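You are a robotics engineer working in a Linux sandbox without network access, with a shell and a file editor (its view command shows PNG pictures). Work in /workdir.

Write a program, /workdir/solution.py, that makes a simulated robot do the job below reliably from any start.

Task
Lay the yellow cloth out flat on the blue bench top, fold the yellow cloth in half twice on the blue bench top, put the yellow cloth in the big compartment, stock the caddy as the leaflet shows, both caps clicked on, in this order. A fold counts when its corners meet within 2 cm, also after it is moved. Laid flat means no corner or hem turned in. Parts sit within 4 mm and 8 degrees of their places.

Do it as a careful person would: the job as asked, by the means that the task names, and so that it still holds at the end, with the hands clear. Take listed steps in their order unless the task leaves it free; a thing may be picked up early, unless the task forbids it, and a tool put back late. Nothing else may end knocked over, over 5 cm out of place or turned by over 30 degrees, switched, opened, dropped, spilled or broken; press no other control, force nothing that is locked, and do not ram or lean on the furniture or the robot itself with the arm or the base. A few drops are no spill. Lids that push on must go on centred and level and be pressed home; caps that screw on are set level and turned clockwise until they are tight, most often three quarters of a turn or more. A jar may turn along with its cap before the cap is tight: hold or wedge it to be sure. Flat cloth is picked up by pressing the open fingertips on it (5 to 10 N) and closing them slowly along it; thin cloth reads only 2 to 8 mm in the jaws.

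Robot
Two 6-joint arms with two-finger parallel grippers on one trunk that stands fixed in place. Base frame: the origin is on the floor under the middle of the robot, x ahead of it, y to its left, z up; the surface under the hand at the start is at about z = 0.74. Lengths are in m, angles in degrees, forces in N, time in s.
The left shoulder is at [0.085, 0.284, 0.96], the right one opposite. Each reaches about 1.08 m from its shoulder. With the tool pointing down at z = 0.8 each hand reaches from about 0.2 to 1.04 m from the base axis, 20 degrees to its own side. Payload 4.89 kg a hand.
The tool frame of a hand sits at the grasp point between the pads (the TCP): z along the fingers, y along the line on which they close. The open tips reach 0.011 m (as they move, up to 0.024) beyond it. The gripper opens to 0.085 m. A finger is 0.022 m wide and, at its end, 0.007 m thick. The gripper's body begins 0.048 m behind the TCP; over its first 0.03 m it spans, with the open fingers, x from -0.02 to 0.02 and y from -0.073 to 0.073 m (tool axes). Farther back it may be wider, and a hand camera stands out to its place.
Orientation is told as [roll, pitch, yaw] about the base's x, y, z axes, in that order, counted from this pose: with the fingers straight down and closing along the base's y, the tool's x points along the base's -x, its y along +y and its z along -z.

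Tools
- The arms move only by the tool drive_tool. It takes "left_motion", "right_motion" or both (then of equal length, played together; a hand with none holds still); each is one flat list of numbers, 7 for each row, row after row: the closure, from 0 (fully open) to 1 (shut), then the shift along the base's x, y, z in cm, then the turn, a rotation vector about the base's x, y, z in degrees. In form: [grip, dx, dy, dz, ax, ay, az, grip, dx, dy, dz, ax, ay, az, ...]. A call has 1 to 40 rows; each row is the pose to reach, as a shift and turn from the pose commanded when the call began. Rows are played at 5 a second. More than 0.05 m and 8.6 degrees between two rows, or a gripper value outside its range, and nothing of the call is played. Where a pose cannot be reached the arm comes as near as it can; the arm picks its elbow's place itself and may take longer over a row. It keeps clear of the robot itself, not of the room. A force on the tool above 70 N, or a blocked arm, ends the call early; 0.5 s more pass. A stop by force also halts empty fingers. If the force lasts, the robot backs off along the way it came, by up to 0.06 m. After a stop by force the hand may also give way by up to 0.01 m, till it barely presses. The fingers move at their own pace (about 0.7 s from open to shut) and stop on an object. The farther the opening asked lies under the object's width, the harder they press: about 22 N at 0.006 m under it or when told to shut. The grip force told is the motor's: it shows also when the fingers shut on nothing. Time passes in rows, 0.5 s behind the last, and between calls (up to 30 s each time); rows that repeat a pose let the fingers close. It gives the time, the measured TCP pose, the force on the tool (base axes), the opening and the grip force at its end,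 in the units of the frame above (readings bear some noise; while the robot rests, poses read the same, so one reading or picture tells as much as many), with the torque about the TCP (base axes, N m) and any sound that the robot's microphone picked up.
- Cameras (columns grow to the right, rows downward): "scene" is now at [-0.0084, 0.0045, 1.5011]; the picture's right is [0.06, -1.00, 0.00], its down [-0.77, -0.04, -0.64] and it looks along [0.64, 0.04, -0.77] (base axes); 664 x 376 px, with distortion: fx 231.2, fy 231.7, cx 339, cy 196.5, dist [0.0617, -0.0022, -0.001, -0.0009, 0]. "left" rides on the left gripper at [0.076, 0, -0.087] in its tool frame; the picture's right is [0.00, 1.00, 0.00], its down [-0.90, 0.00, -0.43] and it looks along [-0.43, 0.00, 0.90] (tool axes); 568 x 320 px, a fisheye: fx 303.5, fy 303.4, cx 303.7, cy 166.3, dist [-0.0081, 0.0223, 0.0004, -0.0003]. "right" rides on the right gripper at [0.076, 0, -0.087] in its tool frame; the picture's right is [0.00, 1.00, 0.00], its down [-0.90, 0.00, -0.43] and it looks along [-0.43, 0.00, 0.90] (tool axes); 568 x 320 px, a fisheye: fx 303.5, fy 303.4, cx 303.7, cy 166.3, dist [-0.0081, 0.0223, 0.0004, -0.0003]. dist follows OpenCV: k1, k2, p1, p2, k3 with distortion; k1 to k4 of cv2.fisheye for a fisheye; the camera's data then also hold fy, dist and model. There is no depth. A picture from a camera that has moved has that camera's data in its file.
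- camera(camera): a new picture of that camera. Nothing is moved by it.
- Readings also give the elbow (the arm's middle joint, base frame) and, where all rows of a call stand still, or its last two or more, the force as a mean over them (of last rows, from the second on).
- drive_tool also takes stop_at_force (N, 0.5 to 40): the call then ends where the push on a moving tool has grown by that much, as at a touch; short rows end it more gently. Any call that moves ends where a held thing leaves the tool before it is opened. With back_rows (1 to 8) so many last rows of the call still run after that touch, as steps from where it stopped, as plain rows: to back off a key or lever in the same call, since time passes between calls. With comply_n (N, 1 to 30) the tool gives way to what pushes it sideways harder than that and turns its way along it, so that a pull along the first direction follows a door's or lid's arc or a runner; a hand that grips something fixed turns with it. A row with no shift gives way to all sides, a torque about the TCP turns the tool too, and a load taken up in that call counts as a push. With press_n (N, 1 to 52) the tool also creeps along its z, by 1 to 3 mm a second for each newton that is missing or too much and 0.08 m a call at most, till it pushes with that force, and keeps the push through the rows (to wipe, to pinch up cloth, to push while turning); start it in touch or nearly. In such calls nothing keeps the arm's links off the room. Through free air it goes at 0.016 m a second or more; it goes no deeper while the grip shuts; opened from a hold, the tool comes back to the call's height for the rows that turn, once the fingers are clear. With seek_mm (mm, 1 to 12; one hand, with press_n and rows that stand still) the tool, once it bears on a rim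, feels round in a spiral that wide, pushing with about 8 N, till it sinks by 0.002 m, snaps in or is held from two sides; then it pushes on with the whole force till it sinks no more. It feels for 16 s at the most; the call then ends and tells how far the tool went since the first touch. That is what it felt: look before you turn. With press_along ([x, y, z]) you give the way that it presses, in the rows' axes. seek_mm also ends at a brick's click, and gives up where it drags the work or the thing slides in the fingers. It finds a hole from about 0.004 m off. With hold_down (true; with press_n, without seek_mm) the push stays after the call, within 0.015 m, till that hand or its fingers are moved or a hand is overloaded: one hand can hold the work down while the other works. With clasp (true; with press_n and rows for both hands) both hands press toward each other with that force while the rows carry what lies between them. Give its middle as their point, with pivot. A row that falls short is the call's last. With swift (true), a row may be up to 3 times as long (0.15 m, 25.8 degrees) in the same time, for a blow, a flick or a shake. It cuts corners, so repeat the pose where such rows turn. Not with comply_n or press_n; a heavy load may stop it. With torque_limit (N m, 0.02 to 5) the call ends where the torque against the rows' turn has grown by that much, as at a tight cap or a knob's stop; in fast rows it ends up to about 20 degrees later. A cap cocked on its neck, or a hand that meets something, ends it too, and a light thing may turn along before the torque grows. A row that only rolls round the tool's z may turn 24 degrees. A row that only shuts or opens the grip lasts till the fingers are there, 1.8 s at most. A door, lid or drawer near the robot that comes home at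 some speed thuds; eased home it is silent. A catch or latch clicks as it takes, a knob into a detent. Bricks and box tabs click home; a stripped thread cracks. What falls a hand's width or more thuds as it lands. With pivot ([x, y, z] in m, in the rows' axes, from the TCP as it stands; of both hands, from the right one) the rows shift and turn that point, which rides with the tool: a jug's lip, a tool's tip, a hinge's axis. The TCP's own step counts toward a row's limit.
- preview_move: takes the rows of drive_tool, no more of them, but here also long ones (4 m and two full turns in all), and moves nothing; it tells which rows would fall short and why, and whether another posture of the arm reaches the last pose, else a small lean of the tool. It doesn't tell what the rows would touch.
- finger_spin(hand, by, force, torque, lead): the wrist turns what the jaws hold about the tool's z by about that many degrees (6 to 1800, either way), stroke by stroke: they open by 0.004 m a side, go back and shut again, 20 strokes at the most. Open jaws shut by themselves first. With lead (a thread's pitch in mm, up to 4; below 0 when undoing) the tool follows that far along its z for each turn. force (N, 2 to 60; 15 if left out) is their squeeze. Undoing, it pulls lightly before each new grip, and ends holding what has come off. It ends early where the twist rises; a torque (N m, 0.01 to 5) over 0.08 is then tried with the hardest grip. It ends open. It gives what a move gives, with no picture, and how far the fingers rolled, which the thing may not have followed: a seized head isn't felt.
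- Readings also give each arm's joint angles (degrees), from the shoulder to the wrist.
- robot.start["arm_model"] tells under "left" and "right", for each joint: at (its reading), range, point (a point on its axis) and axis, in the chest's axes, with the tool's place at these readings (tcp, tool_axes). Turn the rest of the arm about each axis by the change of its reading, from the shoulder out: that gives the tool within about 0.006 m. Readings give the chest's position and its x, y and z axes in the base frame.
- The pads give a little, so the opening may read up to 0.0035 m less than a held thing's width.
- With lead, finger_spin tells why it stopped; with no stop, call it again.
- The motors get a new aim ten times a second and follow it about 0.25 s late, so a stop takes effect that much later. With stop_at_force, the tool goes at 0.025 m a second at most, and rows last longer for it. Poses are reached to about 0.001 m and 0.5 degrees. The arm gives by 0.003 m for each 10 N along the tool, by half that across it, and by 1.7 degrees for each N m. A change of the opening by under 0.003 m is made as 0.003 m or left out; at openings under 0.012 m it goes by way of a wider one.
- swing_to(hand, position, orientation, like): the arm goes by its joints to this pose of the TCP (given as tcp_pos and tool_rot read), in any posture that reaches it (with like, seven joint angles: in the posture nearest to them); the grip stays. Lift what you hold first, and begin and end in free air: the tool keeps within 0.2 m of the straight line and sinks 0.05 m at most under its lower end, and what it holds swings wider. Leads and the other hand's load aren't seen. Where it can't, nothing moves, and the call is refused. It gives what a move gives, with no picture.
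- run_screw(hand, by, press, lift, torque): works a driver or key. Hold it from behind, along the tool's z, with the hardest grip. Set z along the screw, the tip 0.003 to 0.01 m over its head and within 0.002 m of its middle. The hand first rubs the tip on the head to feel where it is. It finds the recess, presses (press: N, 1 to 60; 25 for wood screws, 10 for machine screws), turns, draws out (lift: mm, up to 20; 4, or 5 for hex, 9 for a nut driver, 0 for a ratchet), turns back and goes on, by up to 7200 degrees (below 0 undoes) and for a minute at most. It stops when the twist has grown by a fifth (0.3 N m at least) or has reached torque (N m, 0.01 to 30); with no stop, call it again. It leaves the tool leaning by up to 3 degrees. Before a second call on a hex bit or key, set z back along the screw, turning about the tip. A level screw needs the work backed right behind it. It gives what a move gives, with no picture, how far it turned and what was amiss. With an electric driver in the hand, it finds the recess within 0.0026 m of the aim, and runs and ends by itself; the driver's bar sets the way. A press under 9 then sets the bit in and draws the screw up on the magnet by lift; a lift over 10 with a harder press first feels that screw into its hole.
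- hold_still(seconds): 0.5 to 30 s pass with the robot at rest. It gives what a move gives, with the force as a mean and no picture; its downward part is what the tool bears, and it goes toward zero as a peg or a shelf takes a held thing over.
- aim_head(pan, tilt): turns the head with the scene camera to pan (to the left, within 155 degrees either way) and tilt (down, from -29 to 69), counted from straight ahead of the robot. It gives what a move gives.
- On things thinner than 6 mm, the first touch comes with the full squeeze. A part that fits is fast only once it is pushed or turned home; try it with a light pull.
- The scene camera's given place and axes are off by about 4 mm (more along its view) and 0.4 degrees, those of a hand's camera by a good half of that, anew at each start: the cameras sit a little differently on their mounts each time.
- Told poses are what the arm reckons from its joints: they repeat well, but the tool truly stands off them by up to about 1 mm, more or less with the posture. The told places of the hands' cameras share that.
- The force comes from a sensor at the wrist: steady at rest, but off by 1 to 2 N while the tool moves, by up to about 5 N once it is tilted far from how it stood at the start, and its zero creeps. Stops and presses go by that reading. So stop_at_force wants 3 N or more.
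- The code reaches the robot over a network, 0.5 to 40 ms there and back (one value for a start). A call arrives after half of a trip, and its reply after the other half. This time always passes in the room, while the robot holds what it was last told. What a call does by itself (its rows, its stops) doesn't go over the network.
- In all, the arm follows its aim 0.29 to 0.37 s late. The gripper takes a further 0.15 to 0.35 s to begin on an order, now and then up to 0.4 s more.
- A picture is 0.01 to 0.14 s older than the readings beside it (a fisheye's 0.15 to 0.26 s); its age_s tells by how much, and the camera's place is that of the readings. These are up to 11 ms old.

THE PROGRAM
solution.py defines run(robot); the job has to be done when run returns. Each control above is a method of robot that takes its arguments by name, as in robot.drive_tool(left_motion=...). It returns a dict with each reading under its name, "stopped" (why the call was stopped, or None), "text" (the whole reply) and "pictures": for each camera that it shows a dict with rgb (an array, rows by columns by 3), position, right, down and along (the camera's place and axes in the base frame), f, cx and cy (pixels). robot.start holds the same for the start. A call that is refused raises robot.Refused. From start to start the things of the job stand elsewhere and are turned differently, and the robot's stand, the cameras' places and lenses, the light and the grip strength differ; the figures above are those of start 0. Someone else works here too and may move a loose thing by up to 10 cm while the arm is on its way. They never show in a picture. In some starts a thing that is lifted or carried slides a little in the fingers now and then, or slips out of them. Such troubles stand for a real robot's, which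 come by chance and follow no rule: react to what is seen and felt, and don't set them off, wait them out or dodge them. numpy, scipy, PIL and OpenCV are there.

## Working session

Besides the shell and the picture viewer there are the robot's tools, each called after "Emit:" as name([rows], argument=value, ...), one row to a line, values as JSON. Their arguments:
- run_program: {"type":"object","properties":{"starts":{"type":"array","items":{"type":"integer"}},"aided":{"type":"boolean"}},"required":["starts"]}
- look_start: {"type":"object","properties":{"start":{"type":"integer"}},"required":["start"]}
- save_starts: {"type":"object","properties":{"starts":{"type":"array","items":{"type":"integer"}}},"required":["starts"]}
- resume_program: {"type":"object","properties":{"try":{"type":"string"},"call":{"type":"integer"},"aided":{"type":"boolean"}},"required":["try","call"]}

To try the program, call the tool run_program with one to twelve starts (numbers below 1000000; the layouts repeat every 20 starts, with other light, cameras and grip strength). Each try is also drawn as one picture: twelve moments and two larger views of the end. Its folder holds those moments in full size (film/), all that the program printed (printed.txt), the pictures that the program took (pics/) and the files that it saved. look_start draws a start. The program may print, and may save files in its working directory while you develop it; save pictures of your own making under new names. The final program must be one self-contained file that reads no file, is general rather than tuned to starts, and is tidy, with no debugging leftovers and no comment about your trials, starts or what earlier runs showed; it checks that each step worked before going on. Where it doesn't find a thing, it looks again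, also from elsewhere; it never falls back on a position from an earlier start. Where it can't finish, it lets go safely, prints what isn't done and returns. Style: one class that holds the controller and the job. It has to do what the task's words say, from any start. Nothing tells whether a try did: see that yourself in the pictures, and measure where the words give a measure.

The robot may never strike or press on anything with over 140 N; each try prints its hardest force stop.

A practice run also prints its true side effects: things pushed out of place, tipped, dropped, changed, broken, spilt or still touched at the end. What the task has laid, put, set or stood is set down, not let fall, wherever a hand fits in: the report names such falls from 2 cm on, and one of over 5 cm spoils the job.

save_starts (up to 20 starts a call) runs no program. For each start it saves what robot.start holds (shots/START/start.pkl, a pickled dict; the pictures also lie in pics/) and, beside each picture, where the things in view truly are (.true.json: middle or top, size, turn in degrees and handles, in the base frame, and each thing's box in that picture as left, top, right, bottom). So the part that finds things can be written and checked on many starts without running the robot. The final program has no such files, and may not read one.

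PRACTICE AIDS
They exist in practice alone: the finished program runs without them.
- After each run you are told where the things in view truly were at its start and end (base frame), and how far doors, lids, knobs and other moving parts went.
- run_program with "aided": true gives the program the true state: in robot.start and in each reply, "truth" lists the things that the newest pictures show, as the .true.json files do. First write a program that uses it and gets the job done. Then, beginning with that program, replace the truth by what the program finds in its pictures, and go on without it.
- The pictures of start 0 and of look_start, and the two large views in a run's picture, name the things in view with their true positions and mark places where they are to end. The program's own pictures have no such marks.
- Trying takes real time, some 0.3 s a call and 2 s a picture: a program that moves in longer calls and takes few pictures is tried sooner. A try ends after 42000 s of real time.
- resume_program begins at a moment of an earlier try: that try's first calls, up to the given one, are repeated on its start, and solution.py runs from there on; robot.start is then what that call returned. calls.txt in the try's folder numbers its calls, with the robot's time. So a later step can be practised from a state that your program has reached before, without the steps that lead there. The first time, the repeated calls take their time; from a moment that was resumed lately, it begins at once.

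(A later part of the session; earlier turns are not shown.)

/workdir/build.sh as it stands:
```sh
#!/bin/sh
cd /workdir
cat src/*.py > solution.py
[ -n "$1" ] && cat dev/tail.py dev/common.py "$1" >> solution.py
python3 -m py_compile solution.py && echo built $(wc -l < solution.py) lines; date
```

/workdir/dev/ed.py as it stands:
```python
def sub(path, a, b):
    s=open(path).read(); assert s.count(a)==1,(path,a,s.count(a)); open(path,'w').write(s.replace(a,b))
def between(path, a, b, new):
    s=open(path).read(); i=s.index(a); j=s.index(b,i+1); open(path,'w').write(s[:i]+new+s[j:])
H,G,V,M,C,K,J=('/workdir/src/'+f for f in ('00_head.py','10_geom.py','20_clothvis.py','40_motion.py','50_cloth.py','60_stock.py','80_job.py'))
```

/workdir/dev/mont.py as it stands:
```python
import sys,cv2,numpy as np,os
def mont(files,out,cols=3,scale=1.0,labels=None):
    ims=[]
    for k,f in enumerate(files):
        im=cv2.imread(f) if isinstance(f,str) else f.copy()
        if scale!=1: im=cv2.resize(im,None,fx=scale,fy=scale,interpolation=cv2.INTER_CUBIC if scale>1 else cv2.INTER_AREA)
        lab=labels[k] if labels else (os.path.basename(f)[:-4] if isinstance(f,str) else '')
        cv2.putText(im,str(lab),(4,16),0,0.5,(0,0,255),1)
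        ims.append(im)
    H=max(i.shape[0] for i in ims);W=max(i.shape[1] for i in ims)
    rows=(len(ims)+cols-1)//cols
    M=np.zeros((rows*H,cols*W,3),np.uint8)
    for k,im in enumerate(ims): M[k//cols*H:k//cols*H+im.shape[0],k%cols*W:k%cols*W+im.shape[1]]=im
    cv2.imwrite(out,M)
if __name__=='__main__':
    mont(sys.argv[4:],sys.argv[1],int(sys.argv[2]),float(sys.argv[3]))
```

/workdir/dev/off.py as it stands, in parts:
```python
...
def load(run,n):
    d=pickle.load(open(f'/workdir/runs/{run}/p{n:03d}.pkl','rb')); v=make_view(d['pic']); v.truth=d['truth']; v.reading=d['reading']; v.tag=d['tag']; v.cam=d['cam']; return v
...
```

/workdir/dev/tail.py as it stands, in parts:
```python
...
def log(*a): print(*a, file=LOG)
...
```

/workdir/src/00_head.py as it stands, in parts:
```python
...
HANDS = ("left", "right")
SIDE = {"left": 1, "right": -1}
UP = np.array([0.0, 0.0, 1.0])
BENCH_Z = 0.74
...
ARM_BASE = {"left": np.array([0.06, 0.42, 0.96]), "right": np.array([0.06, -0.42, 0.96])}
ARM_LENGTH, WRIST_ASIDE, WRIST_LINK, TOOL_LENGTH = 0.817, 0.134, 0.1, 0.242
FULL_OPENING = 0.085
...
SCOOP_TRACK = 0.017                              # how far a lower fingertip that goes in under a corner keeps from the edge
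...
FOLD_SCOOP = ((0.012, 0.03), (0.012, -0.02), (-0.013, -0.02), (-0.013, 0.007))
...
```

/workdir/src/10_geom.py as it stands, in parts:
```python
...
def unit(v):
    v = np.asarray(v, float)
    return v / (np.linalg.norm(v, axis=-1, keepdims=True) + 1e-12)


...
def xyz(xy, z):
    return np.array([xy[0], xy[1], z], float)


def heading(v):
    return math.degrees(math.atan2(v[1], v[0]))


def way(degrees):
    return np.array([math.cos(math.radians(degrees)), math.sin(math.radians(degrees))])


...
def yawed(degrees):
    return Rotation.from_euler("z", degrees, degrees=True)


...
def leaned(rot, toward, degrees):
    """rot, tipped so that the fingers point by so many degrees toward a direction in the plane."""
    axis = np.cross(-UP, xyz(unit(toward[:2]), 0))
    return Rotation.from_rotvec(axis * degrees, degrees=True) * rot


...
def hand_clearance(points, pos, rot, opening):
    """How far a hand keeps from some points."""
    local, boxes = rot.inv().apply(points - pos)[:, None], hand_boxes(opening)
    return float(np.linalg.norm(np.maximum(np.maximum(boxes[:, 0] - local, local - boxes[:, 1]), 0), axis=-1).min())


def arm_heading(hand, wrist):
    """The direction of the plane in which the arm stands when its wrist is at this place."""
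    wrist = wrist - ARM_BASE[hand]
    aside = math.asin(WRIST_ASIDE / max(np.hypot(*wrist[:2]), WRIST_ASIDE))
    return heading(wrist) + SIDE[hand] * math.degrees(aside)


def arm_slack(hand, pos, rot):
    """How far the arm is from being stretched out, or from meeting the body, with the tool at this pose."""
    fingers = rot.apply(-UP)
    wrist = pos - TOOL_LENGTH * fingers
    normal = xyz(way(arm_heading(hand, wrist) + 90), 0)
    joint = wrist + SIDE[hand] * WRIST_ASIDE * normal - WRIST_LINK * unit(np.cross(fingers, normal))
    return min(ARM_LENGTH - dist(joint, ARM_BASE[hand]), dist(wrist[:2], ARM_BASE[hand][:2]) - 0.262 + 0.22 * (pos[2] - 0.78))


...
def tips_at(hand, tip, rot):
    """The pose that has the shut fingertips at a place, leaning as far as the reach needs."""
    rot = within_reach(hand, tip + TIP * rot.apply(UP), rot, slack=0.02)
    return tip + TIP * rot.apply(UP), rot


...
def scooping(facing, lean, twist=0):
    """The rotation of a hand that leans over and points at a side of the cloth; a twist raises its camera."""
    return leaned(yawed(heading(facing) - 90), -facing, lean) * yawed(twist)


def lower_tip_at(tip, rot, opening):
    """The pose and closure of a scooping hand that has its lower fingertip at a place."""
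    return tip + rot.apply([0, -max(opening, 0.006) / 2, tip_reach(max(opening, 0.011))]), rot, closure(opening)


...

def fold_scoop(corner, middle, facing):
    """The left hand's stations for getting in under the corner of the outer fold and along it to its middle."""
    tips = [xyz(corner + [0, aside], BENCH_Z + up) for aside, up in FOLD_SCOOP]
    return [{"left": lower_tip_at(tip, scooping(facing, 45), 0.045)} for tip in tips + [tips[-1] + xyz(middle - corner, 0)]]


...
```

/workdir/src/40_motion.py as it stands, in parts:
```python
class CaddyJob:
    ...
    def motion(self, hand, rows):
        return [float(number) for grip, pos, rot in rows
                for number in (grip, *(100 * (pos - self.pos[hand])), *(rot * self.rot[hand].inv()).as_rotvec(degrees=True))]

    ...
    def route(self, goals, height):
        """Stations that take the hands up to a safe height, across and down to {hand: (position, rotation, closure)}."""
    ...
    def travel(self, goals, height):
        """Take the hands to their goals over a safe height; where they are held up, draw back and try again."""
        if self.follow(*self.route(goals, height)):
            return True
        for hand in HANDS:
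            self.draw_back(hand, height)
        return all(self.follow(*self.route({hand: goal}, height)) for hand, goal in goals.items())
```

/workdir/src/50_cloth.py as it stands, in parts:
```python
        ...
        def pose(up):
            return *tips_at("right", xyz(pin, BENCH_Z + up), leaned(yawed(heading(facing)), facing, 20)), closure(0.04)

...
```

```bash
cd /workdir && cat > dev/kin.py <<'E'
exec(open('/workdir/dev/off.py').read())
AM=pickle.load(open('/workdir/shots/0/start.pkl','rb'))['arm_model']
def fk(hand,q):
    m=AM[hand]; R=np.eye(3); t=np.zeros(3); pts=[]
    for a,p,ax,qq in zip(m['at'],m['point'],m['axis'],q):
        p=np.array(p); pts.append(R@p+t)
        r=Rotation.from_rotvec(np.array(ax)*(qq-a),degrees=True).as_matrix()
        t=R@(p-r@p)+t; R=R@r
    tcp=R@np.array(m['tcp'])+t; axes=R@np.array(m['tool_axes']).T
    return np.array(pts+[tcp])+[0,0,.96], Rotation.from_matrix(axes@np.diag([-1,1,-1]))
def ik(hand,pos,rot,q0):
    def res(q):
        P,R=fk(hand,np.insert(q,2,0)); return np.r_[(P[-1]-pos)*5,(R*rot.inv()).as_rotvec()]
    s=optimize.least_squares(res,np.delete(q0,2)); return np.insert(s.x,2,0),s.cost
E
cat > dev/e23.py <<'E'
exec(open('/workdir/dev/kin.py').read())
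r=load('062_start139',141).reading; q=r['left_joint angles']; print(q, r['left_tcp_pos'],r['left_elbow'])
P,R=fk('left',q); print(P.round(3), R.as_euler('xyz',degrees=True))
q2,c=ik('left',np.array([.309,-.190,.7873]),Rotation.from_euler('xyz',[-46,-1,11],degrees=True),q); print(q2.round(),c); print(fk('left',q2)[0].round(3))
T=load('062_start139',141).truth
for n,t in T.items(): print(n,{k:v for k,v in t.items() if k in('centre','top','size','foot_top_z','turn')})
E
python3 dev/e23.py
```

```text
[40.3, 41.2, 0.0, 119.7, 199.0, 63.4, 60.1] [0.3768, -0.1655, 0.8011] [0.2689, 0.2339, 1.2799]
[[ 0.06   0.42   0.96 ]
 [-0.029  0.315  0.96 ]
 [-0.029  0.315  0.96 ]
 [ 0.269  0.234  1.28 ]
 [ 0.367  0.151  0.909]
 [ 0.285  0.054  0.909]
 [ 0.358 -0.067  0.901]
 [ 0.376 -0.166  0.801]] [-45.28094591  -0.12178415  10.51049262]
[ 48.  44.   0. 121. 207.  69.  67.] 9.675921370597483e-17
[[ 0.06   0.42   0.96 ]
 [-0.043  0.328  0.96 ]
 [-0.043  0.328  0.96 ]
 [ 0.25   0.196  1.267]
 [ 0.318  0.12   0.889]
 [ 0.223  0.036  0.889]
 [ 0.288 -0.09   0.886]
 [ 0.309 -0.19   0.787]]
yellow cloth {'centre': [0.392, -0.258, 0.744]}
blue bench top {'top': [0.73, 0.32, 0.74], 'size': [1.54, 0.78]}
big compartment {'top': [0.613, 0.303, 0.748], 'size': [0.19, 0.188]}
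cleaning caddy {'centre': [0.61, 0.244, 0.756], 'size': [0.32, 0.2, 0.033], 'foot_top_z': [0.74, 0.773]}
spray bottle {'centre': [0.412, 0.392, 0.794], 'size': [0.032, 0.032, 0.1], 'foot_top_z': [0.744, 0.844]}
dust puffer {'centre': [0.418, 0.292, 0.8], 'size': [0.045, 0.045, 0.112], 'foot_top_z': [0.744, 0.856]}
gel pot {'centre': [0.418, 0.104, 0.766], 'size': [0.05, 0.05, 0.044], 'foot_top_z': [0.744, 0.788]}
key brush {'centre': [0.358, 0.341, 0.781], 'size': [0.026, 0.026, 0.083], 'foot_top_z': [0.74, 0.823]}
swab tube {'centre': [0.36, 0.126, 0.779], 'size': [0.022, 0.022, 0.079], 'foot_top_z': [0.74, 0.819]}
spray cap {'centre': [0.362, 0.437, 0.752], 'size': [0.022, 0.022, 0.024], 'foot_top_z': [0.74, 0.764]}
swab tube cap {'centre': [0.358, 0.289, 0.748], 'size': [0.024, 0.024, 0.016], 'foot_top_z': [0.74, 0.756]}
caddy leaflet {'centre': [0.885, 0.255, 0.873], 'size': [0.42, 0.193, 0.265], 'foot_top_z': [0.74, 1.005]}
stock tray {'centre': [0.418, 0.25, 0.746], 'size': [0.36, 0.09, 0.012], 'foot_top_z': [0.74, 0.752]}
```

View /workdir/runs/062_start139/film/07_326s.png

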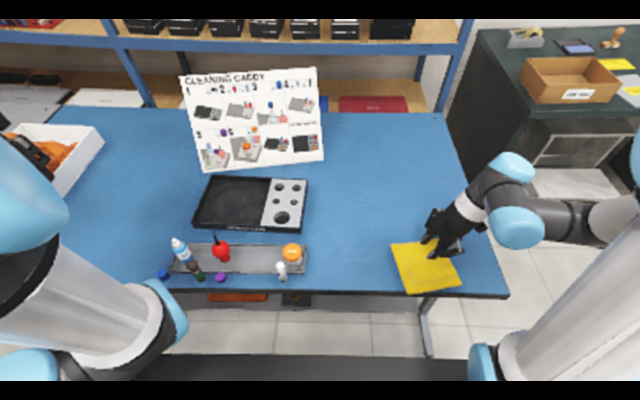

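```bash
cd /workdir; for s in 123 136 141 122 139 135; do echo == $s; grep -B3 -A9 "RES held" runs/062_start$s/log.txt | awk '/fold_again|RES held|RES True|open_and|drift/' | tail -n +1 | awk '/fold_again/ {f=1} f' | head -7 | cut -c1-300; done
```

```text
== 123
#164 t370.5 fold_again<work_on L[0.4300 -0.3600 0.7742][0 0 -170] F[-0.4 0.0 2.3] T[0.05 0.00 0.04] g3.6/5 R[0.3133 -0.3946 0.7753][38 0 10] F[-2.3 -1.2 1.3] T[-0.01 -0.30 -0.25] g2.5/36 
RES held 3.6 2.5  [310 -399 40][307 -402 15][305 -413 5][308 -398 40]  max 38  tips [430 -360 10][311 -380 16]
#165 t371.7 open_and_leave<leave L[0.4299 -0.3600 0.7732][0 0 -170] F[0.1 -0.3 0.0] T[0.06 0.04 0.02] g23.8/0 R[0.3133 -0.3946 0.7753][38 0 10] F[-2.4 -1.2 1.1] T[0.03 -0.27 -0.24] g24.5/0 
#166 t373.7 open_and_leave<leave L[0.4361 -0.3951 0.8332][0 0 -170] F[-0.1 -0.1 -0.7] T[0.04 0.00 0.00] g23.8/0 R[0.3197 -0.4292 0.8353][38 0 10] F[-2.3 -1.3 0.4] T[0.10 -0.25 -0.24] g24.5/0 
  > fold_again -> None
RES True [314 -440 11][307 -435 8][307 -435 4][312 -433 11]  max 11
RES held 85.3 44.3  [334 -70 12][326 -69 9][326 -69 5][329 -61 11]  max 11  tips [450 490 286][274 42 10]
== 136
#237 t529.1 fold_again<work_on L[0.4849 -0.2749 0.7728][-0 -0 -169] F[0.3 -0.7 2.1] T[0.00 0.07 0.03] g2.2/36 R[0.3701 -0.3057 0.7750][38 -0 12] F[1.6 1.3 -0.7] T[-0.07 0.14 0.16] g2.2/36 
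RES held 2.2 2.2  [361 -325 6][359 -321 12][361 -311 38][361 -304 31]  max 35  tips [486 -275 9][367 -291 16]
#238 t530.4 open_and_leave<leave L[0.4848 -0.2748 0.7716][-0 -0 -169] F[0.3 -0.4 0.1] T[0.05 0.05 0.01] g24.4/0 R[0.3700 -0.3057 0.7750][38 -0 12] F[1.4 1.3 -1.0] T[-0.03 0.14 0.13] g24.4/0 
#239 t532.5 open_and_leave<leave L[0.4921 -0.3085 0.8318][-0 -0 -169] F[0.3 -0.2 -1.0] T[0.00 0.04 0.00] g24.4/0 R[0.3765 -0.3404 0.8353][38 -0 12] F[1.4 1.0 -1.9] T[0.06 0.16 0.12] g24.4/0 
  > fold_again -> None
RES True [370 -340 8][369 -342 11][369 -342 12][367 -328 21]  max 18
RES held 3.0 85.1  [550 299 16][549 297 18][548 297 20][545 316 24]  max 20  tips [607 431 18][420 -600 286]
== 141
#184 t399.9 fold_again<work_on L[0.4293 -0.4382 0.7726][8 2 -170] F[0.4 0.6 1.8] T[-0.08 0.06 0.00] g2.8/4 R[0.3130 -0.4699 0.7760][38 0 10] F[0.3 1.0 -0.2] T[-0.13 0.00 0.08] g2.4/22 
RES held 2.8 2.4  [308 -475 41][310 -470 36][305 -490 1][302 -484 4]  max 43  tips [431 -442 9][311 -456 16]
#185 t401.3 open_and_leave<leave L[0.4293 -0.4382 0.7726][8 2 -170] F[0.1 1.0 1.8] T[-0.12 0.03 -0.01] g24.0/0 R[0.3130 -0.4700 0.7759][38 0 10] F[0.3 0.8 -0.3] T[-0.07 0.01 0.07] g23.6/0 
#186 t403.3 open_and_leave<leave L[0.4339 -0.4693 0.8311][17 4 -169] F[1.1 0.9 1.4] T[-0.08 0.16 -0.06] g24.0/0 R[0.3192 -0.5047 0.8358][38 0 10] F[0.7 0.4 -1.2] T[0.04 0.06 0.09] g23.6/0 
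  > fold_again -> None
RES True [316 -525 9][313 -514 12][314 -522 1][313 -523 2]  max 14
RES held 84.8 6.0  [438 -313 1][442 -290 1][396 -342 1][397 -341 1]  max 69  tips [450 140 286][354 -310 9]
== 122
#166 t368.4 fold_again<work_on L[0.5810 -0.3455 0.7767][6 2 -169] F[0.7 0.5 6.1] T[-0.02 0.08 0.00] g2.3/36 R[0.4698 -0.3769 0.7756][38 0 11] F[-0.1 0.9 2.9] T[-0.32 -0.05 -0.01] g2.3/37 
RES held 2.3 2.3  [455 -396 3][455 -394 5][462 -380 37][463 -375 33]  max 38  tips [583 -348 9][466 -361 16]
#167 t370.5 open_and_leave<leave L[0.5809 -0.3455 0.7768][6 2 -169] F[0.7 0.9 1.2] T[-0.10 0.11 -0.01] g24.6/0 R[0.4698 -0.3768 0.7756][38 0 11] F[0.0 0.4 2.3] T[-0.23 -0.04 -0.01] g24.6/0 
#168 t372.5 open_and_leave<leave L[0.5854 -0.3767 0.8321][15 6 -168] F[0.6 0.6 0.4] T[-0.09 0.09 -0.03] g24.6/0 R[0.4765 -0.4105 0.8355][38 0 11] F[-0.8 0.5 2.0] T[-0.22 -0.11 -0.08] g24.6/0 
  > fold_again -> None
RES True [455 -396 1][454 -394 3][458 -396 8][459 -388 10]  max 13
RES held 3.9 85.0  [643 190 9][643 190 11][645 188 15][644 201 18]  max 14  tips [703 318 18][419 -599 287]
== 139
#129 t306.5 fold_again<work_on L[0.4788 -0.2879 0.7724][-0 -0 -170] F[-0.3 0.2 0.1] T[-0.02 -0.06 0.01] g2.3/29 R[0.3602 -0.3191 0.7754][38 -0 10] F[-0.1 1.1 1.2] T[-0.27 0.05 0.04] g2.3/28 
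RES held 2.3 2.3  [352 -338 1][352 -336 4][356 -325 41][357 -325 42]  max 43  tips [479 -288 9][357 -305 16]
#130 t308.0 open_and_leave<leave L[0.4788 -0.2879 0.7724][-0 -0 -170] F[-0.2 0.0 0.3] T[0.00 -0.02 0.01] g24.6/0 R[0.3601 -0.3191 0.7753][38 -0 10] F[-0.2 1.2 1.4] T[-0.27 0.06 0.03] g23.8/0 
#131 t310.1 open_and_leave<leave L[0.4843 -0.3227 0.8325][-0 -0 -170] F[-0.1 0.1 -0.3] T[0.00 -0.02 -0.01] g24.6/0 R[0.3662 -0.3540 0.8355][38 -0 10] F[-0.1 0.5 0.8] T[-0.12 0.07 0.00] g23.8/0 
  > fold_again -> None
RES True [352 -338 1][352 -336 4][352 -342 9][352 -338 10]  max 9
== 135
#145 t325.6 fold_again<work_on L[0.5702 -0.3870 0.7750][13 6 -170] F[-0.4 1.9 4.3] T[-0.12 0.10 -0.04] g2.4/24 R[0.4564 -0.4218 0.7755][38 0 10] F[1.2 0.2 1.0] T[-0.15 0.13 0.09] g2.4/24 
RES held 2.4 2.4  [448 -442 1][446 -437 2][457 -426 41][458 -422 37]  max 44  tips [574 -391 9][454 -407 16]
#146 t328.0 open_and_leave<leave L[0.5696 -0.3870 0.7760][13 6 -170] F[0.3 0.6 0.5] T[-0.07 0.06 -0.03] g23.7/0 R[0.4563 -0.4217 0.7754][38 0 10] F[1.2 0.4 1.1] T[-0.15 0.13 0.10] g23.7/0 
#147 t330.1 open_and_leave<leave L[0.5747 -0.4183 0.8312][20 8 -169] F[0.8 0.3 -0.1] T[-0.05 0.12 -0.05] g23.7/0 R[0.4618 -0.4558 0.8353][38 0 10] F[1.4 0.1 -1.0] T[0.05 0.19 0.10] g23.7/0 
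  > fold_again -> None
RES True [448 -442 1][446 -439 2][451 -444 2][450 -435 13]  max 14
RES held 3.2 85.3  [649 116 9][649 117 11][651 113 11][655 126 22]  max 17  tips [688 259 18][420 -600 286]
```

```bash
cd /workdir && cat src/60_stock.py
```

```text
    # ------------------------------------------------------------ looking at the caddy and the parts

    def empty_holes(self):
        return [name for name in HOLES if name not in self.stocked]

    def view_from(self, hand, spot, height, yaw=0.0):
        """A picture with the hand upright, so high over the bench that a spot shows above the fingertips."""
        pos = xyz(spot + way(yaw) * (0.076 - 0.17 * (height + 0.087)), BENCH_Z + height)
        self.travel({hand: (pos, within_reach(hand, pos, yawed(yaw)), 0.0)}, 0.94)
        return self.look(hand)

    def find_caddy(self):
        """Look for the caddy with the head, then with the left hand, and measure it from close by."""
        spots = [(x, y) for x in (0.55, 0.75) for y in (0.15, 0.4, -0.1)]
        rough = self.caddy if self.caddy is not None else spot_caddy(self.look("scene"), (0.65, 0.1), (0.35, 0.6))
        for spot in ([] if rough is None else [placed(rough, INSERT_AT)]) + spots:
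            view = self.view_from("left", np.array(spot), 0.3)
            rough = spot_caddy(view, spot, 0.25)
            if rough is None:
                continue
            view = self.view_from("left", placed(rough, INSERT_AT), 0.22)
            frame, _, share = fit_caddy([view], rough, self.empty_holes(), 0.008)
            if share > 0.4:
                self.caddy = frame
                return True
        return False

    def calibrate(self, hand):
        """Learn how a hand's camera sits, from pictures of the insert's holes at several heights and yaws."""
        views = [self.view_from(hand, placed(self.caddy, INSERT_AT), *stand) for stand in CALIBRATION_STANDS[hand]]
        frame, trim, share = fit_caddy(views, self.caddy, self.empty_holes(), 0.008, calibrate=True)
        if share > 0.6:
            self.trim[hand] = self.trim[hand] + trim
            if hand == "left":
                self.caddy = frame
                self.white = np.median([insert_colour(trimmed(view, trim), frame) for view in views], 0)
        return share > 0.6

    def far_side(self):
        """The direction across the caddy that leads away from the robot."""
        side = way(self.caddy[2] + 90)
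        return side * np.sign(side @ self.caddy[:2])

    def floor_at(self, spot):
        """The height of what a part would stand on."""
        for frame, middle, half, z in ((self.caddy, INSERT_AT, INSERT_HALF, INSERT_TOP),
                                       (self.caddy, (0, 0), CADDY_HALF, CADDY_FLOOR + 0.008),
                                       (self.tray, (0, 0), TRAY_HALF, TRAY_FLOOR)):
            if frame is not None and (np.abs(seen_from(frame, spot) - middle) < half).all():
                return z
        return BENCH_Z

    def locate(self, name, views, grid):
        """The likeliest pose of a part that doesn't clash with the others, and its likeness."""
        part = PARTS[name]

        def fits(height, count, fit):
            spots = colour_peaks(views, part.colour, grid, TRAY_FLOOR + height, radius_at(part, part.mark), count)
            found = [fit(spot, self.floor_at(spot)) for spot in spots]
            return [(pose, score) for pose, score in found if not any(
                dist(middle_of(part, pose)[:2], middle_of(PARTS[other], known)[:2]) < 0.4 * (part.width + PARTS[other].width)
                for other, known in self.parts.items())]

        found = fits(part.mark, 8, lambda spot, z: settle(views, part, (xyz(spot, z), UP), 0.004 + part.width / 3))
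        best = max([score for _, score in found], default=0)
        if best < (0.65 if name in CAP_SEATS else 0.42):
            lying = fits(part.width / 2, 4, lambda spot, z: settle_lying(views, part, spot, z))
            found += [(pose, score) for pose, score in lying if score > 0.42]
        return max(found, key=lambda fit: fit[1], default=(None, 0))

    def find_parts(self, names):
        """Look along the front of the caddy for these parts, then round it; tells if all were found."""
        far, middle = self.far_side(), self.caddy[:2]
        front = middle - 0.19 * far
        rounds = [[(front + across(far) * aside - far * back, height) for aside, back, height in stands] for stands in (
            ((-0.19, 0.03, 0.24), (-0.06, 0.06, 0.24), (0.06, 0.02, 0.24), (0.19, 0.06, 0.24)),
            ((0.3, 0.04, 0.3), (0.12, 0.09, 0.2), (0.0, -0.03, 0.2), (-0.12, 0.09, 0.2), (-0.3, 0.04, 0.3)),
            ((-0.35, -0.17, 0.3), (-0.15, -0.13, 0.3), (0.0, -0.17, 0.3), (0.15, -0.13, 0.3), (0.35, -0.17, 0.3)))]
        for name in names:
            self.parts.pop(name, None)
        views = []
        for stands in rounds:
            views += [study(self.view_from("left", *stand), self.white) for stand in stands]
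            if len(views) == len(stands) or self.tray is None:
                self.tray = spot_tray(views, front)
            grid = make_grid(np.mean([spot for spot, _ in stands], 0), (0.2, 0.52), 0.003)
            for name in sorted(set(names) - set(self.parts), key=lambda name: (PARTS[name].colour == "white", name)):
                pose, score = self.locate(name, views, grid)
                if score > 0.33:
                    self.parts[name] = pose
            if set(names) <= set(self.parts):
                return True
        return False

    def measure(self, name, pose, reach, view=None, **options):
        """A part's pose in the left camera's picture, within a reach of where it should be; None if it isn't there."""
        view = view or study(self.look("left"), self.white)
        pose, score = settle([view], PARTS[name], pose, reach, **options)
        return pose if score > 0.24 else None

    def obstacles(self, *ignored):
        """Points on the parts, the tray, the caddy and the leaflet that stands behind it."""
        points = [mantle(PARTS[name], pose, np.linspace(0, PARTS[name].height, 12), 16)[0].reshape(-1, 3)
                  for name, pose in self.parts.items() if name not in ignored]
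        points += [at_height(placed(self.caddy, rectangle(CADDY_HALF)), z) for z in (CADDY_RIM, CADDY_RIM - 0.015)]
        points += [at_height(placed(self.caddy, make_grid(INSERT_AT, INSERT_HALF, 0.012).xy.reshape(-1, 2)), INSERT_TOP)]
        if self.tray is not None:
            points += [at_height(placed(self.tray, rectangle(np.subtract(TRAY_HALF, wall))), TRAY_RIM) for wall in (0, 0.003)]
        far = self.far_side()
        points += [[xyz(self.caddy[:2] + far * (0.12 + 0.37 * up) + across(far) * aside, BENCH_Z + up)
                    for up in np.arange(0.09, 0.28, 0.02) for aside in np.arange(-0.3, 0.31, 0.02)]]
        return np.vstack(points)

    # ------------------------------------------------------------ stocking the caddy

    def best_pose(self, choices, opening, floor, obstacles):
        """Of (cost, positions, rotation) for the left hand, the one that has the most room for the least cost."""
        obstacles = obstacles[np.linalg.norm(obstacles[:, :2] - choices[0][1][0][:2], axis=1) < 0.35]
        best = (-np.inf, None, None)
        for cost, places, rot in sorted(choices, key=lambda choice: choice[0]):
            if best[0] > 0.012 - cost:
                break
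            room = min(hand_clearance(obstacles, pos, rot, opening) for pos in places)
            worth = min(room, 0.004) + min(room, 0.012) / 1.5 - cost
            worth -= 10 * max(floor + 0.0015 - hand_points(places[0], rot, opening)[:, 2].min(), 0)
            worth -= max(0.02 - arm_slack("left", xyz(places[-1], 0.96), rot), 0)
            best = max(best, (worth, places, rot), key=lambda choice: choice[0])
        return best[1:]

    def choose_grasp(self, name):
        """The left hand's pose for taking a part: upright from any side, or leaning over the top of a lying one."""
        part, (foot, axis) = PARTS[name], self.parts[name]
        if axis[2] > 0.7:
            turns = [(2e-5 * abs(yaw), yawed(yaw) * pitched(part.lean)) for yaw in range(-100, 101, 10)]
        else:
            turns = [(1e-4 * (60 - lean), yawed(heading(axis)) * pitched(lean)) for lean in (60, 50, 40)]
        grip = foot + part.grip * axis
        choices = [(cost + 0.2 * abs(aside) + 0.3 * less,
                    [grip + rot.apply([aside, 0, tip_reach(part.width) - part.depth + less])], rot)
                   for cost, rot in turns for aside in (0, -0.005, 0.005)
                   for less in np.arange(0, 0.0061 if axis[2] > 0.7 else 0.0141, 0.002)]
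        return self.best_pose(choices, part.width + 0.011, self.floor_at(foot[:2]), self.obstacles(name))

    def holds(self, name):
        return abs(self.gap("left") - PARTS[name].width + PARTS[name].squeeze / 2) < PARTS[name].squeeze / 2 + 0.003 and (
            self.reading["left_grasp_force"] > 2)

    def pick_up(self, name):
        """Take a part with the left hand; gives its pose in the hand's axes, or None."""
        part, opening = PARTS[name], closure(PARTS[name].width + 0.011)
        for _ in range(3):
            planned = self.parts[name]
            (pos,), rot = self.choose_grasp(name)
            top = max(planned[0][2] + part.height * planned[1][2], planned[0][2] + part.width / 2)
            above = (top + 0.015 - hand_points(pos, rot, part.width)[:, 2].min()) * UP
            self.travel({"left": (pos + above, rot, opening)}, 0.91)
            pose = self.measure(name, planned, 0.025)
            if pose is None:
                break
            self.parts[name] = pose
            if dist(pose[0], planned[0]) > 0.005:
                continue
            pos = pos + pose[0] - planned[0]
            down = self.follow({"left": (pos + 0.9 * above,)}, {"left": (pos,)}, step=0.005, stop_at_force=6)
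            close_by = self.measure(name, pose, 0.012)
            if down and close_by and dist(close_by[0], pose[0]) < 0.003:
                self.follow(*[{"left": (None, None, closure(part.width - part.squeeze))}] * 2)
                pos, rot = self.measured("left")
                if self.holds(name) and self.move("left", pos + 0.02 * UP, step=0.007) and self.holds(name):
                    return rot.inv().apply([(pose[0] + close_by[0]) / 2 - pos, pose[1]])
                self.move("left", grip=opening)
            self.move("left", pos + above, step=0.02)
        self.parts.pop(name)
        return None

    def seat_of(self, name):
        """Where a part's foot belongs, and the height at which it meets its hole or neck."""
        if name in CAP_SEATS:
            base, seat = CAP_SEATS[name]
            return self.parts[base][0] + seat * UP, CADDY_FLOOR + PARTS[base].height
        return xyz(placed(self.caddy, HOLES[name][:2]), CADDY_FLOOR), INSERT_TOP

    def carry_over(self, name, hold, seat, rim):
        """Take the held part, upright and from the roomiest side, to where the camera sees past it to its seat."""
        choices = []
        for yaw in range(-110, 111, 10):
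            rot = yawed(yaw) * pitched(-math.degrees(math.atan2(hold[1][0], hold[1][2])))
            home, sight = seat - rot.apply(hold[0]), rot.apply([0.3, 0, -1])
            above = home + (max(rim + 0.05, 0.87) - seat[2]) * UP
            camera = above + rot.apply(CAMERA_AT)
            aside = seat - camera - sight * (rim - camera[2]) / sight[2]
            choices.append((2e-5 * abs(yaw), [home, home + 0.03 * UP, above, above + xyz(aside, 0)], rot))
        places, rot = self.best_pose(choices, PARTS[name].width + 0.011, BENCH_Z,
                                     self.obstacles(name, *CAP_SEATS.get(name, ())))
        return self.travel({"left": (places[-1], rot)}, 0.878 + places[0][2] - seat[2]) and self.holds(name)

    def take_aim(self, name, hold):
        """Measure the held part and its hole or neck in one picture; gives the hold anew, None if the seat is gone."""
        view = study(self.look("left"), self.white)
        if name in CAP_SEATS:
            base = CAP_SEATS[name][0]
            pose = self.measure(base, self.parts[base], 0.005, view, floor=INSERT_TOP)
            if pose is None:
                return None
            self.parts[base] = pose
        else:
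            frame, _, share = max((fit_caddy([view], self.caddy, self.empty_holes(), reach) for reach in (0.003, 0.009)),
                                  key=lambda fit: fit[2])
            if share < 0.3:
                return None
            self.caddy = frame
        pos, rot = self.measured("left")
        pose = self.measure(name, (pos + rot.apply(hold[0]), UP), 0.006, view, directions=(rot.apply([0, 1, 0]), UP))
        if pose is None:
            return hold
        foot = pose[0] if name in CAP_SEATS else xyz(pose[0], pos[2] + rot.apply(hold[0])[2])
        return np.array([rot.inv().apply(foot - pos), hold[1]])

    def lower_in(self, name, hold):
        """Lower the held part into its hole or onto its neck, trying round about if it bears on the rim."""
        seat, rim = self.seat_of(name)
        home, depth = seat - self.rot["left"].apply(hold[0]), rim - seat[2]
        rings = [0.0013 * way(angle) for angle in (0, 180, 60, 240, 120, 300)] + [0.0026 * way(15 + 150 * k) for k in range(12)]
        for aside in [np.zeros(2)] + rings:
            goal = home + xyz(aside, 0)
            above = goal + (depth + 0.005) * UP
            self.follow({"left": (xyz(goal, max(self.pos["left"][2], above[2])),)}, {"left": (above,)}, step=0.015)
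            self.move("left", goal - 0.004 * UP, step=0.002, stop_at_force=5)
            height = self.measured("left")[0][2] - home[2]
            if not self.holds(name) or height < (0.0045 if name in CAP_SEATS else depth / 2):
                return self.holds(name)
            if name not in CAP_SEATS:
                home[2] += min(height - depth, 0)
        return False

    def release(self, name):
        part = PARTS[name]
        self.move("left", grip=closure(part.width + 0.011))
        self.move("left", self.pos["left"] + (part.height - part.grip + part.depth + 0.022) * UP, step=0.015)

    def put_back(self, name, hold):
        """Stand the held part where it was taken from."""
        spot = middle_of(PARTS[name], self.parts[name])[:2]
        foot = xyz(spot, self.floor_at(spot))
        if self.carry_over(name, hold, foot, foot[2]):
            home = foot - self.rot["left"].apply(hold[0])
            self.follow({"left": (xyz(home, self.pos["left"][2]),)}, {"left": (home + 0.03 * UP,)}, step=0.02)
            self.move("left", home - 0.006 * UP, step=0.003, stop_at_force=4)
        self.release(name)
        self.parts[name] = foot, UP

    def in_place(self, name, view=None):
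        """Tells if the left camera sees a part standing where it belongs."""
        seat = self.seat_of(name)[0]
        pose = self.measure(name, (seat, UP), 0.008, view, floor=INSERT_TOP)
        if pose is None or dist(pose[0], seat) > (0.0035 if name in CAP_SEATS else 0.007):
            return False
        self.parts[name] = pose
        return True

    def click_on(self, name):
        """Press on a seated cap with the shut fingertips, harder and harder, till it clicks."""
        clicks = self.clicks
        top = self.parts[name][0] + (PARTS[name].height + TIP) * UP
        self.follow({"left": (top + 0.015 * UP, yawed(yaw_of(self.rot["left"])), 1.0)}, {"left": (None, None, 1.0)})
        self.move("left", top + 0.003 * UP, step=0.004)
        for force in (10, 22, 36, 52, 52):
            if self.clicks == clicks:
                self.drive({"left": [(1.0, self.pos["left"], self.rot["left"])] * 6}, press_n=force, press_along=[0, 0, -1])
        self.move("left", self.pos["left"] + 0.035 * UP, step=0.012)
        return self.clicks > clicks

    def stock(self, name):
        """Bring one part to its place in the caddy; tells if it is there, and clicked on if it is a cap."""
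        if name in CAP_SEATS and CAP_SEATS[name][0] not in self.stocked:
            return False
        for _ in range(5):
            if name not in self.parts and not self.find_parts([name]):
                return False
            hold = self.pick_up(name)
            if hold is None:
                continue
            clicks, aimed = self.clicks, None
            if self.carry_over(name, hold, *self.seat_of(name)):
                aimed = self.take_aim(name, hold)
            if aimed is not None and self.lower_in(name, aimed):
                self.release(name)
                if self.in_place(name):
                    self.stocked.add(name)
                    return name not in CAP_SEATS or self.clicks > clicks or self.click_on(name)
                self.parts.pop(name)
            elif self.holds(name):
                self.put_back(name, hold)
                self.find_caddy()
            else:
                self.release(name)
                self.parts.pop(name)
        return False
```

```bash
cd /workdir && python3 - <<'E'
exec(open('/workdir/dev/ed.py').read())
sub(G,'''def arm_slack(hand, pos, rot):
    """How far the arm is from being stretched out, or from meeting the body, with the tool at this pose."""
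    fingers = rot.apply(-UP)
    wrist = pos - TOOL_LENGTH * fingers
    normal = xyz(way(arm_heading(hand, wrist) + 90), 0)
    joint = wrist + SIDE[hand] * WRIST_ASIDE * normal - WRIST_LINK * unit(np.cross(fingers, normal))
    return''','''def wrist_joints(hand, pos, rot):
    """The three joints behind a hand at this pose, from its wrist to the forearm's end."""
    fingers = rot.apply(-UP)
    wrist = pos - TOOL_LENGTH * fingers
    normal = xyz(way(arm_heading(hand, wrist) + 90), 0)
    link = wrist - WRIST_LINK * unit(np.cross(fingers, normal))
    return wrist, link, link + SIDE[hand] * WRIST_ASIDE * normal


def arm_clearance(points, hand, pos, rot, opening):
    """How far a hand, its wrist and the forearm's end keep from some points."""
    wrist, link, joint = wrist_joints(hand, pos, rot)
    spine = np.vstack([np.linspace(wrist, link, 5), np.linspace(link, joint + 0.2 * (joint - link), 8)])
    return min(hand_clearance(points, pos, rot, opening), np.linalg.norm(points[:, None] - spine, axis=-1).min() - WRIST_RADIUS)


def arm_slack(hand, pos, rot):
    """How far the arm is from being stretched out, or from meeting the body, with the tool at this pose."""
    wrist, _, joint = wrist_joints(hand, pos, rot)
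    return''')
sub(H,'WRIST_LINK, TOOL_LENGTH = 0.817, 0.134, 0.1, 0.242','WRIST_LINK, WRIST_RADIUS, TOOL_LENGTH = 0.817, 0.134, 0.1, 0.05, 0.242')
E
grep -l "leant on" runs/*/log.txt; cat > dev/e24.py <<'E'
exec(open('/workdir/dev/off.py').read())
import re,collections
def spine(h,pos,rot):
    w,l,j=wrist_joints(h,pos,rot); return np.vstack([np.linspace(w,l,5),np.linspace(l,j+.2*(j-l),8)])
low=collections.defaultdict(list)
for d in sorted(sum((glob.glob(f'/workdir/runs/{r}_*') for r in sys.argv[1:]),[])):
    for l in open(d+'/log.txt'):
        if not re.match(r'#\d+ t',l): continue
        for h,p,r in re.findall(r' ([LR])\[([^\]]*)\]\[([^\]]*)\]',l):
            h={'L':'left','R':'right'}[h]; pos=np.array(p.split(),float); rot=Rotation.from_euler('xyz',np.array(r.split(),float),degrees=True)
            S=spine(h,pos,rot); k=S[:,2].argmin(); low[h,l.split()[2]].append((S[k,2]-.05,S[-1,0],S[-1,1],d[-7:],l.split()[0],p,r))
for k,v in sorted(low.items(),key=lambda kv:min(kv[1])[0])[:14]:
    m=min(v); print(k,'%.3f at %.2f %.2f'%m[:3],*m[3:])
E
python3 dev/e24.py 051 062
```

```text
runs/028_start73/log.txt
runs/040_start82/log.txt
runs/040_start91/log.txt
runs/048_start93/log.txt
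runs/062_start137/log.txt
runs/062_start139/log.txt
('left', 'take_by_fold<stow') 0.810 at 0.23 0.32 tart123 #218 0.2633 -0.0081 0.7539 -45 0 23
('left', 'pick_up<stock') 0.834 at 0.54 0.73 tart122 #265 0.5732 0.4326 0.7631 0 60 62
('right', 'scoop<scoop') 0.856 at 0.30 -0.18 tart141 #174 0.2604 -0.2046 0.7591 -52 9 18
('left', 'pinch<lay_flat') 0.885 at 0.67 -0.07 tart122 #80 0.7347 -0.3035 0.7663 -14 -24 2
('right', 'pinch<lay_flat') 0.887 at 0.26 -0.42 tart118 #335 0.4432 -0.2365 0.7663 -0 -27 9
('left', 'open_and_leave<leave') 0.888 at 0.67 -0.07 tart122 #89 0.7350 -0.3033 0.7715 -14 -25 2
('left', 'fold_again<work_on') 0.896 at 0.51 -0.22 tart132 #109 0.4755 -0.4781 0.7745 26 7 -168
('left', 'lower_in<stock') 0.913 at 0.53 0.35 tart122 #272 0.6926 0.1316 0.7995 0 -29 -20
('left', 'release<stock') 0.913 at 0.53 0.35 tart122 #273 0.6926 0.1316 0.7995 0 -29 -20
('right', 'open_and_leave<leave') 0.915 at 0.27 -0.60 tart133 #260 0.4093 -0.3696 0.7744 38 0 10
('right', 'fold_again<work_on') 0.915 at 0.27 -0.60 tart133 #259 0.4093 -0.3698 0.7744 38 0 10
('left', 'lay_down<spread_out') 0.916 at 0.39 0.15 tart106 #298 0.4136 -0.0882 0.7730 0 -20 -43
('left', 'iron<spread_out') 0.921 at 0.46 0.09 tart107 #420 0.4187 -0.1848 0.7682 -2 -21 -89
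('right', 'pinch<shake_out') 0.926 at 0.26 -0.08 tart123 #256 0.2640 0.0457 0.7659 -0 -27 -20
```

```bash
cd /workdir && for r in 028_start73 040_start82 040_start91 048_start93 062_start137; do echo $r; grep -B1 "leant on" runs/$r/log.txt | head -4 | cut -c1-420; done; grep -A12 "^#16[3-5] " runs/062_start137/log.txt | head -16 | cut -c1-420
```

```text
028_start73
#37 t70.7 pinch<lay_flat L[0.5823 -0.1134 0.7674][0 -20 7] F[-2.0 0.0 3.6] g45.6/1 R[0.7001 -0.1645 0.7680][0 0 93] F[0.5 -0.3 0.0] g45.1/0 
#38 t77.8 pinch<lay_flat L[0.5929 -0.1184 0.7697][0 -20 7] F[-2.7 1.1 6.8] g5.6/17 R[0.6895 -0.1591 0.7657][-0 -0 93] F[1.4 -0.6 6.5] g2.9/11  the left wrist leant on something, up to 16 N: 
#39 t78.8 pinch<lay_flat L[0.5924 -0.1182 0.7737][0 -20 7] F[-1.1 0.4 3.2] g3.5/27 R[0.6886 -0.1594 0.7676][0 0 93] F[-0.4 0.2 0.8] g2.9/11 STOP stopped in row 3 (left hand): the arm was blocked (hand on the other arm); the commanded p the right forearm leant on something, up to 5 N:  stops so far: 1 stopped in row 3 (left hand): the arm was blocked (hand on the other arm); the commanded pose is now the measured one
  > pinch -> True 3.5 2.9
040_start82
#37 t72.8 pinch<lay_flat L[0.6360 -0.2135 0.7666][0 -20 25] F[-0.7 -0.3 0.7] T[0.03 -0.06 0.02] g60.3/0 R[0.7600 -0.2140 0.7682][-0 -6 124] F[0.2 -0.4 0.8] T[0.06 0.02 0.01] g45.2/0 
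#38 t74.5 pinch<lay_flat L[0.6406 -0.2159 0.7646][0 -20 25] F[-1.0 1.0 5.0] T[-0.18 -0.03 -0.04] g40.0/6 R[0.7536 -0.2136 0.7651][-1 -6 124] F[0.9 0.2 4.3] T[0.14 -0.05 0.02] g37.7/2 STOP stopped in row 7 (right hand): the arm was blocked (forearm on the other arm); the command the left wrist leant on something, up to 21 N:  stops so far: 1 stopped in row 7 (right hand): the arm was blocked (forearm on the other arm)
#39 t75.8 pinch<lay_flat L[0.6419 -0.2156 0.7852][0 -20 25] F[-0.5 -0.1 -0.7] T[0.02 -0.09 -0.02] g2.3/29 R[0.7536 -0.2140 0.7887][-0 -6 124] F[-0.2 -0.5 -0.5] T[0.08 -0.05 0.01] g3.6/8  the right forearm leant on something, up to 10 N:  stops so far: 1
040_start91
#74 t150.8 pinch<lay_flat L[0.3992 -0.2118 0.7693][-0 0 -47] F[-0.3 0.6 3.0] T[-0.02 -0.07 0.02] g44.8/0 R[0.5878 -0.2568 0.7683][0 6 32] F[0.0 0.5 0.2] T[-0.08 -0.01 0.03] g44.8/0 
#75 t157.8 pinch<lay_flat L[0.4090 -0.2164 0.7730][-0 -0 -47] F[0.0 2.4 6.5] T[-0.03 0.04 0.00] g7.8/19 R[0.5782 -0.2550 0.7658][-0 6 32] F[0.5 -0.8 7.3] T[-0.09 0.08 0.00] g3.0/8  the right forearm leant on something, up to 31 N:  hardest press of base, trunk or arm so far: 35 N
#76 t159.2 pinch<lay_flat L[0.4101 -0.2156 0.7949][0 0 -47] F[0.3 -0.1 -0.3] T[0.00 0.07 -0.03] g5.9/14 R[0.5783 -0.2561 0.7869][0 6 31] F[0.2 1.2 -0.7] T[-0.17 0.04 0.00] g3.0/8  the right forearm leant on something, up to 44 N:  hardest press of base, trunk or arm so far: 44 N
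  > pinch -> True 5.9 3.0
048_start93
#42 t84.1 pinch<lay_flat L[0.5798 -0.1152 0.7674][-0 -20 8] F[-0.4 -0.2 1.5] T[0.04 -0.11 -0.02] g45.5/0 R[0.6962 -0.1664 0.7681][0 -0 90] F[-0.3 0.4 1.2] T[-0.04 -0.04 0.01] g44.7/0 
#43 t88.2 pinch<lay_flat L[0.5909 -0.1222 0.7685][-0 -20 8] F[-1.1 -1.4 7.3] T[0.00 -0.18 -0.03] g4.1/21 R[0.6878 -0.1619 0.7659][-0 -0 90] F[1.6 -1.0 7.1] T[0.01 -0.06 0.01] g3.5/21  the left wrist leant on something, up to 40 N:  hardest press of base, trunk or arm so far: 39 N
#44 t89.2 pinch<lay_flat L[0.5905 -0.1223 0.7705][-0 -20 8] F[-1.3 -0.6 0.4] T[0.12 -0.20 0.03] g4.1/21 R[0.6869 -0.1621 0.7674][0 -0 90] F[0.2 -0.5 2.3] T[0.06 0.02 0.00] g3.2/21 STOP stopped in row 3 (left hand): the arm was blocked (hand on the other arm); the commanded p left hand out of reach, approached as far as the arm can: row 2 (row 2: the arm would meet the other arm; short by 0.003 m and 0.0 degrees) the 
062_start137
#166 t369.5 view_cloth<survey_cloth L[0.6864 -0.2079 1.1084][5 -22 -58] F[4.9 -5.6 -4.9] T[0.44 -0.18 0.53] g59.6/0 R[0.5747 -0.0817 0.9586][0 26 -90] F[0.4 -1.4 -0.8] T[0.06 0.01 -0.01] g84.8/0 STOP stopped in row 2 (left hand): the arm was blocked (arm near the other arm); the commanded  left hand out of reach, approached as far as the arm can: row 2 (row 2: the arm would meet the other arm; short by 0.024 m and 3.
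#167 t370.3 draw_back<view_cloth L[0.6878 -0.2085 1.1036][6 -21 -57] F[5.9 -4.2 -8.1] T[0.33 -0.27 0.40] g84.4/0  left hand out of reach, approached as far as the arm can: row 1 (row 1: the arm would meet the other arm; short by 0.028 m and 0.0 degrees) the right wrist leant on something, up to 12 N:  stops so far: 1
#168 t371.1 draw_back<view_cloth L[0.6881 -0.2085 1.1061][6 -21 -57] F[7.9 -4.3 -10.7] T[0.36 -0.31 0.41] g84.0/0  the right wrist leant on something, up to 13 N:  stops so far: 1
#169 t372.1 draw_back<view_cloth L[0.6828 -0.1946 1.1060][6 -18 -53] F[-0.5 0.0 -0.5] T[-0.05 -0.10 0.01] g85.2/1 STOP stopped in row 3 (left hand): the force on the tool passed its limit at 89 N (the readings the right wrist leant on something, up to 66 N:  hardest press of base, trunk or arm so far: 63 N stops so far: 2, the hardest at 89 N stopped in row 3 (left hand): the force on the tool passed its limit at 89 
#163 t366.0 let_go<shake_out L[0.6858 -0.2078 1.0864][5 -22 -58] F[-0.9 0.4 -0.4] T[-0.05 -0.12 0.00] g2.8/34  left hand out of reach, approached as far as the arm can: row 1 (row 1: the arm would meet the other arm; short by 0.028 m and 0.0 degrees)
#164 t367.4 open_and_leave<leave L[0.6859 -0.2077 1.0864][5 -22 -58] F[-0.9 0.4 0.0] T[-0.03 -0.11 0.02] g40.0/0 
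#165 t368.6 open_and_leave<leave L[0.6859 -0.2079 1.1089][5 -22 -58] F[-0.8 0.1 -0.4] T[-0.01 -0.12 0.01] g40.0/0  left hand out of reach, approached as far as the arm can: row 3 (row 3: the arm would meet the other arm; short by 0.013 m and 0.0 degrees)
  > shake_out -> None
#166 t369.5 view_cloth<survey_cloth L[0.6864 -0.2079 1.1084][5 -22 -58] F[4.9 -5.6 -4.9] T[0.44 -0.18 0.53] g59.6/0 R[0.5747 -0.0817 0.9586][0 26 -90] F[0.4 -1.4 -0.8] T[0.06 0.01 -0.01] g84.8/0 STOP stopped in row 2 (left hand): the arm was blocked (arm near the other arm); the commanded  left hand out of reach, approached as far as the arm can: row 2 (row 2: the arm would meet the other arm; short by 0.024 m and 3.
#167 t370.3 draw_back<view_cloth L[0.6878 -0.2085 1.1036][6 -21 -57] F[5.9 -4.2 -8.1] T[0.33 -0.27 0.40] g84.4/0  left hand out of reach, approached as far as the arm can: row 1 (row 1: the arm would meet the other arm; short by 0.028 m and 0.0 degrees) the right wrist leant on something, up to 12 N:  stops so far: 1
#168 t371.1 draw_back<view_cloth L[0.6881 -0.2085 1.1061][6 -21 -57] F[7.9 -4.3 -10.7] T[0.36 -0.31 0.41] g84.0/0  the right wrist leant on something, up to 13 N:  stops so far: 1
#169 t372.1 draw_back<view_cloth L[0.6828 -0.1946 1.1060][6 -18 -53] F[-0.5 0.0 -0.5] T[-0.05 -0.10 0.01] g85.2/1 STOP stopped in row 3 (left hand): the force on the tool passed its limit at 89 N (the readings the right wrist leant on something, up to 66 N:  hardest press of base, trunk or arm so far: 63 N stops so far: 2, the hardest at 89 N stopped in row 3 (left hand): the force on the tool passed its limit at 89 
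#170 t373.5 draw_back<view_cloth R[0.5642 -0.0943 0.9791][0 26 -89] F[0.4 0.0 -0.2] T[-0.09 0.05 0.00] g84.8/0  hardest press of base, trunk or arm so far: 63 N stops so far: 2, the hardest at 89 N
#171 t374.3 draw_back<view_cloth R[0.5645 -0.0943 0.9782][0 26 -89] F[0.7 -0.6 0.0] T[-0.03 0.08 0.02] g84.8/0  right hand out of reach, approached as far as the arm can: row 1 (row 1: the arm would meet the other arm; short by 0.019 m and 0.0 degrees) hardest press of base, trunk or arm so far: 63 N stops so far: 2, the hardest at 89 N
#172 t375.7 draw_back<view_cloth R[0.5182 -0.2366 0.9698][0 26 -89] F[-0.6 -0.6 0.4] T[-0.04 -0.09 -0.05] g84.8/0  hardest press of base, trunk or arm so far: 63 N stops so far: 2, the hardest at 89 N
#173 t378.1 view_cloth<survey_cloth R[0.4536 -0.3502 1.1284][-0 26 -90] F[-0.2 -0.5 0.2] T[-0.05 -0.03 -0.05] g84.8/0  hardest press of base, trunk or arm so far: 63 N stops so far: 2, the hardest at 89 N
#174 t382.3 view_cloth<survey_cloth L[0.4496 0.2351 1.0480][-0 -1 -1] F[0.3 -0.4 0.4] T[0.06 0.01 -0.01] g85.2/0  hardest press of base, trunk or arm so far: 63 N stops so far: 2, the hardest at 89 N
#175 camera right view_cloth<survey_cloth
#176 t385.4 view_cloth<survey_cloth R[0.7166 -0.2981 0.9585][-0 26 -90] F[-0.2 -1.1 0.1] T[0.03 -0.04 -0.03] g84.8/0  hardest press of base, trunk or arm so far: 63 N stops so far: 2, the hardest at 89 N
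```

```bash
cd /workdir && python3 - <<'E'
exec(open('/workdir/dev/ed.py').read())
sub(G,'''def fold_scoop(corner, middle, facing):
    """The left hand's stations for getting in under the corner of the outer fold and along it to its middle."""
    tips = [xyz(corner + [0, aside], BENCH_Z + up) for aside, up in FOLD_SCOOP]
    return [{"left": lower_tip_at(tip, scooping(facing, 45), 0.045)} for tip in tips + [tips[-1] + xyz(middle - corner, 0)]]
''','''def fold_scoop(corner, middle, facing, lean, skew):
    """The left hand's stations for getting in under the corner of the outer fold, turned from square to it by a skew,
    and along it to its middle."""
    tips = [xyz(corner + [0, aside], BENCH_Z + up) for aside, up in FOLD_SCOOP]
    rot, opening = scooping(way(heading(facing) - skew), lean), 0.032 / math.sin(math.radians(lean))
    return [{"left": lower_tip_at(tip, rot, opening)} for tip in tips] + [
        {"left": lower_tip_at(tips[-1] + xyz(middle - corner, 0), scooping(facing, lean), 0.045)}]
''')
E
cat > dev/x36.py <<'E'
def exp(j, p):
    p.show=False; edge=.2807
    j.travel({'left':(np.array([.42,.1,1.0]),yawed(0),0.5),'right':(np.array([.42,-.45,1.0]),yawed(90),0.5)},1.0)
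    for fy in (-.20,-.27,-.34,-.41):
        for face in (100,115):
            facing=way(face); along=way(face-90); corner=np.array([edge-.026,fy]); fold=corner+.074*along
            pin={'right':tips_at('right',xyz(fold-.09*facing+.02*along,BENCH_Z+.004),leaned(yawed(face),facing,22))}
            out=[]
            for lean in (45,38,31):
                s=''
                for hf in (face,105,98,92,85):
                    path=fold_scoop(np.array([edge-SCOOP_TRACK,fy]),fold,facing,lean,face-hf)
                    st_=[{**x,**pin} for x in j.route(path[0],.85)+path]
                    m={h+'_motion':j.motion(h,[(.5,*x[h][:2]) for x in st_]) for h in HANDS}
                    t=p.preview_move(**m)['text']
                    s+='+' if 'fall short' not in t else 'B' if 'body' in t else 'A' if 'other arm' in t else '?'
                    if s[-1]!='+': log(fy,face,lean,hf,t[:260])
                out.append(s)
            print(fy,face,*out)
E
./build.sh dev/x36.py
```

```text
built 2003 lines
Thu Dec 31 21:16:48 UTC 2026
```

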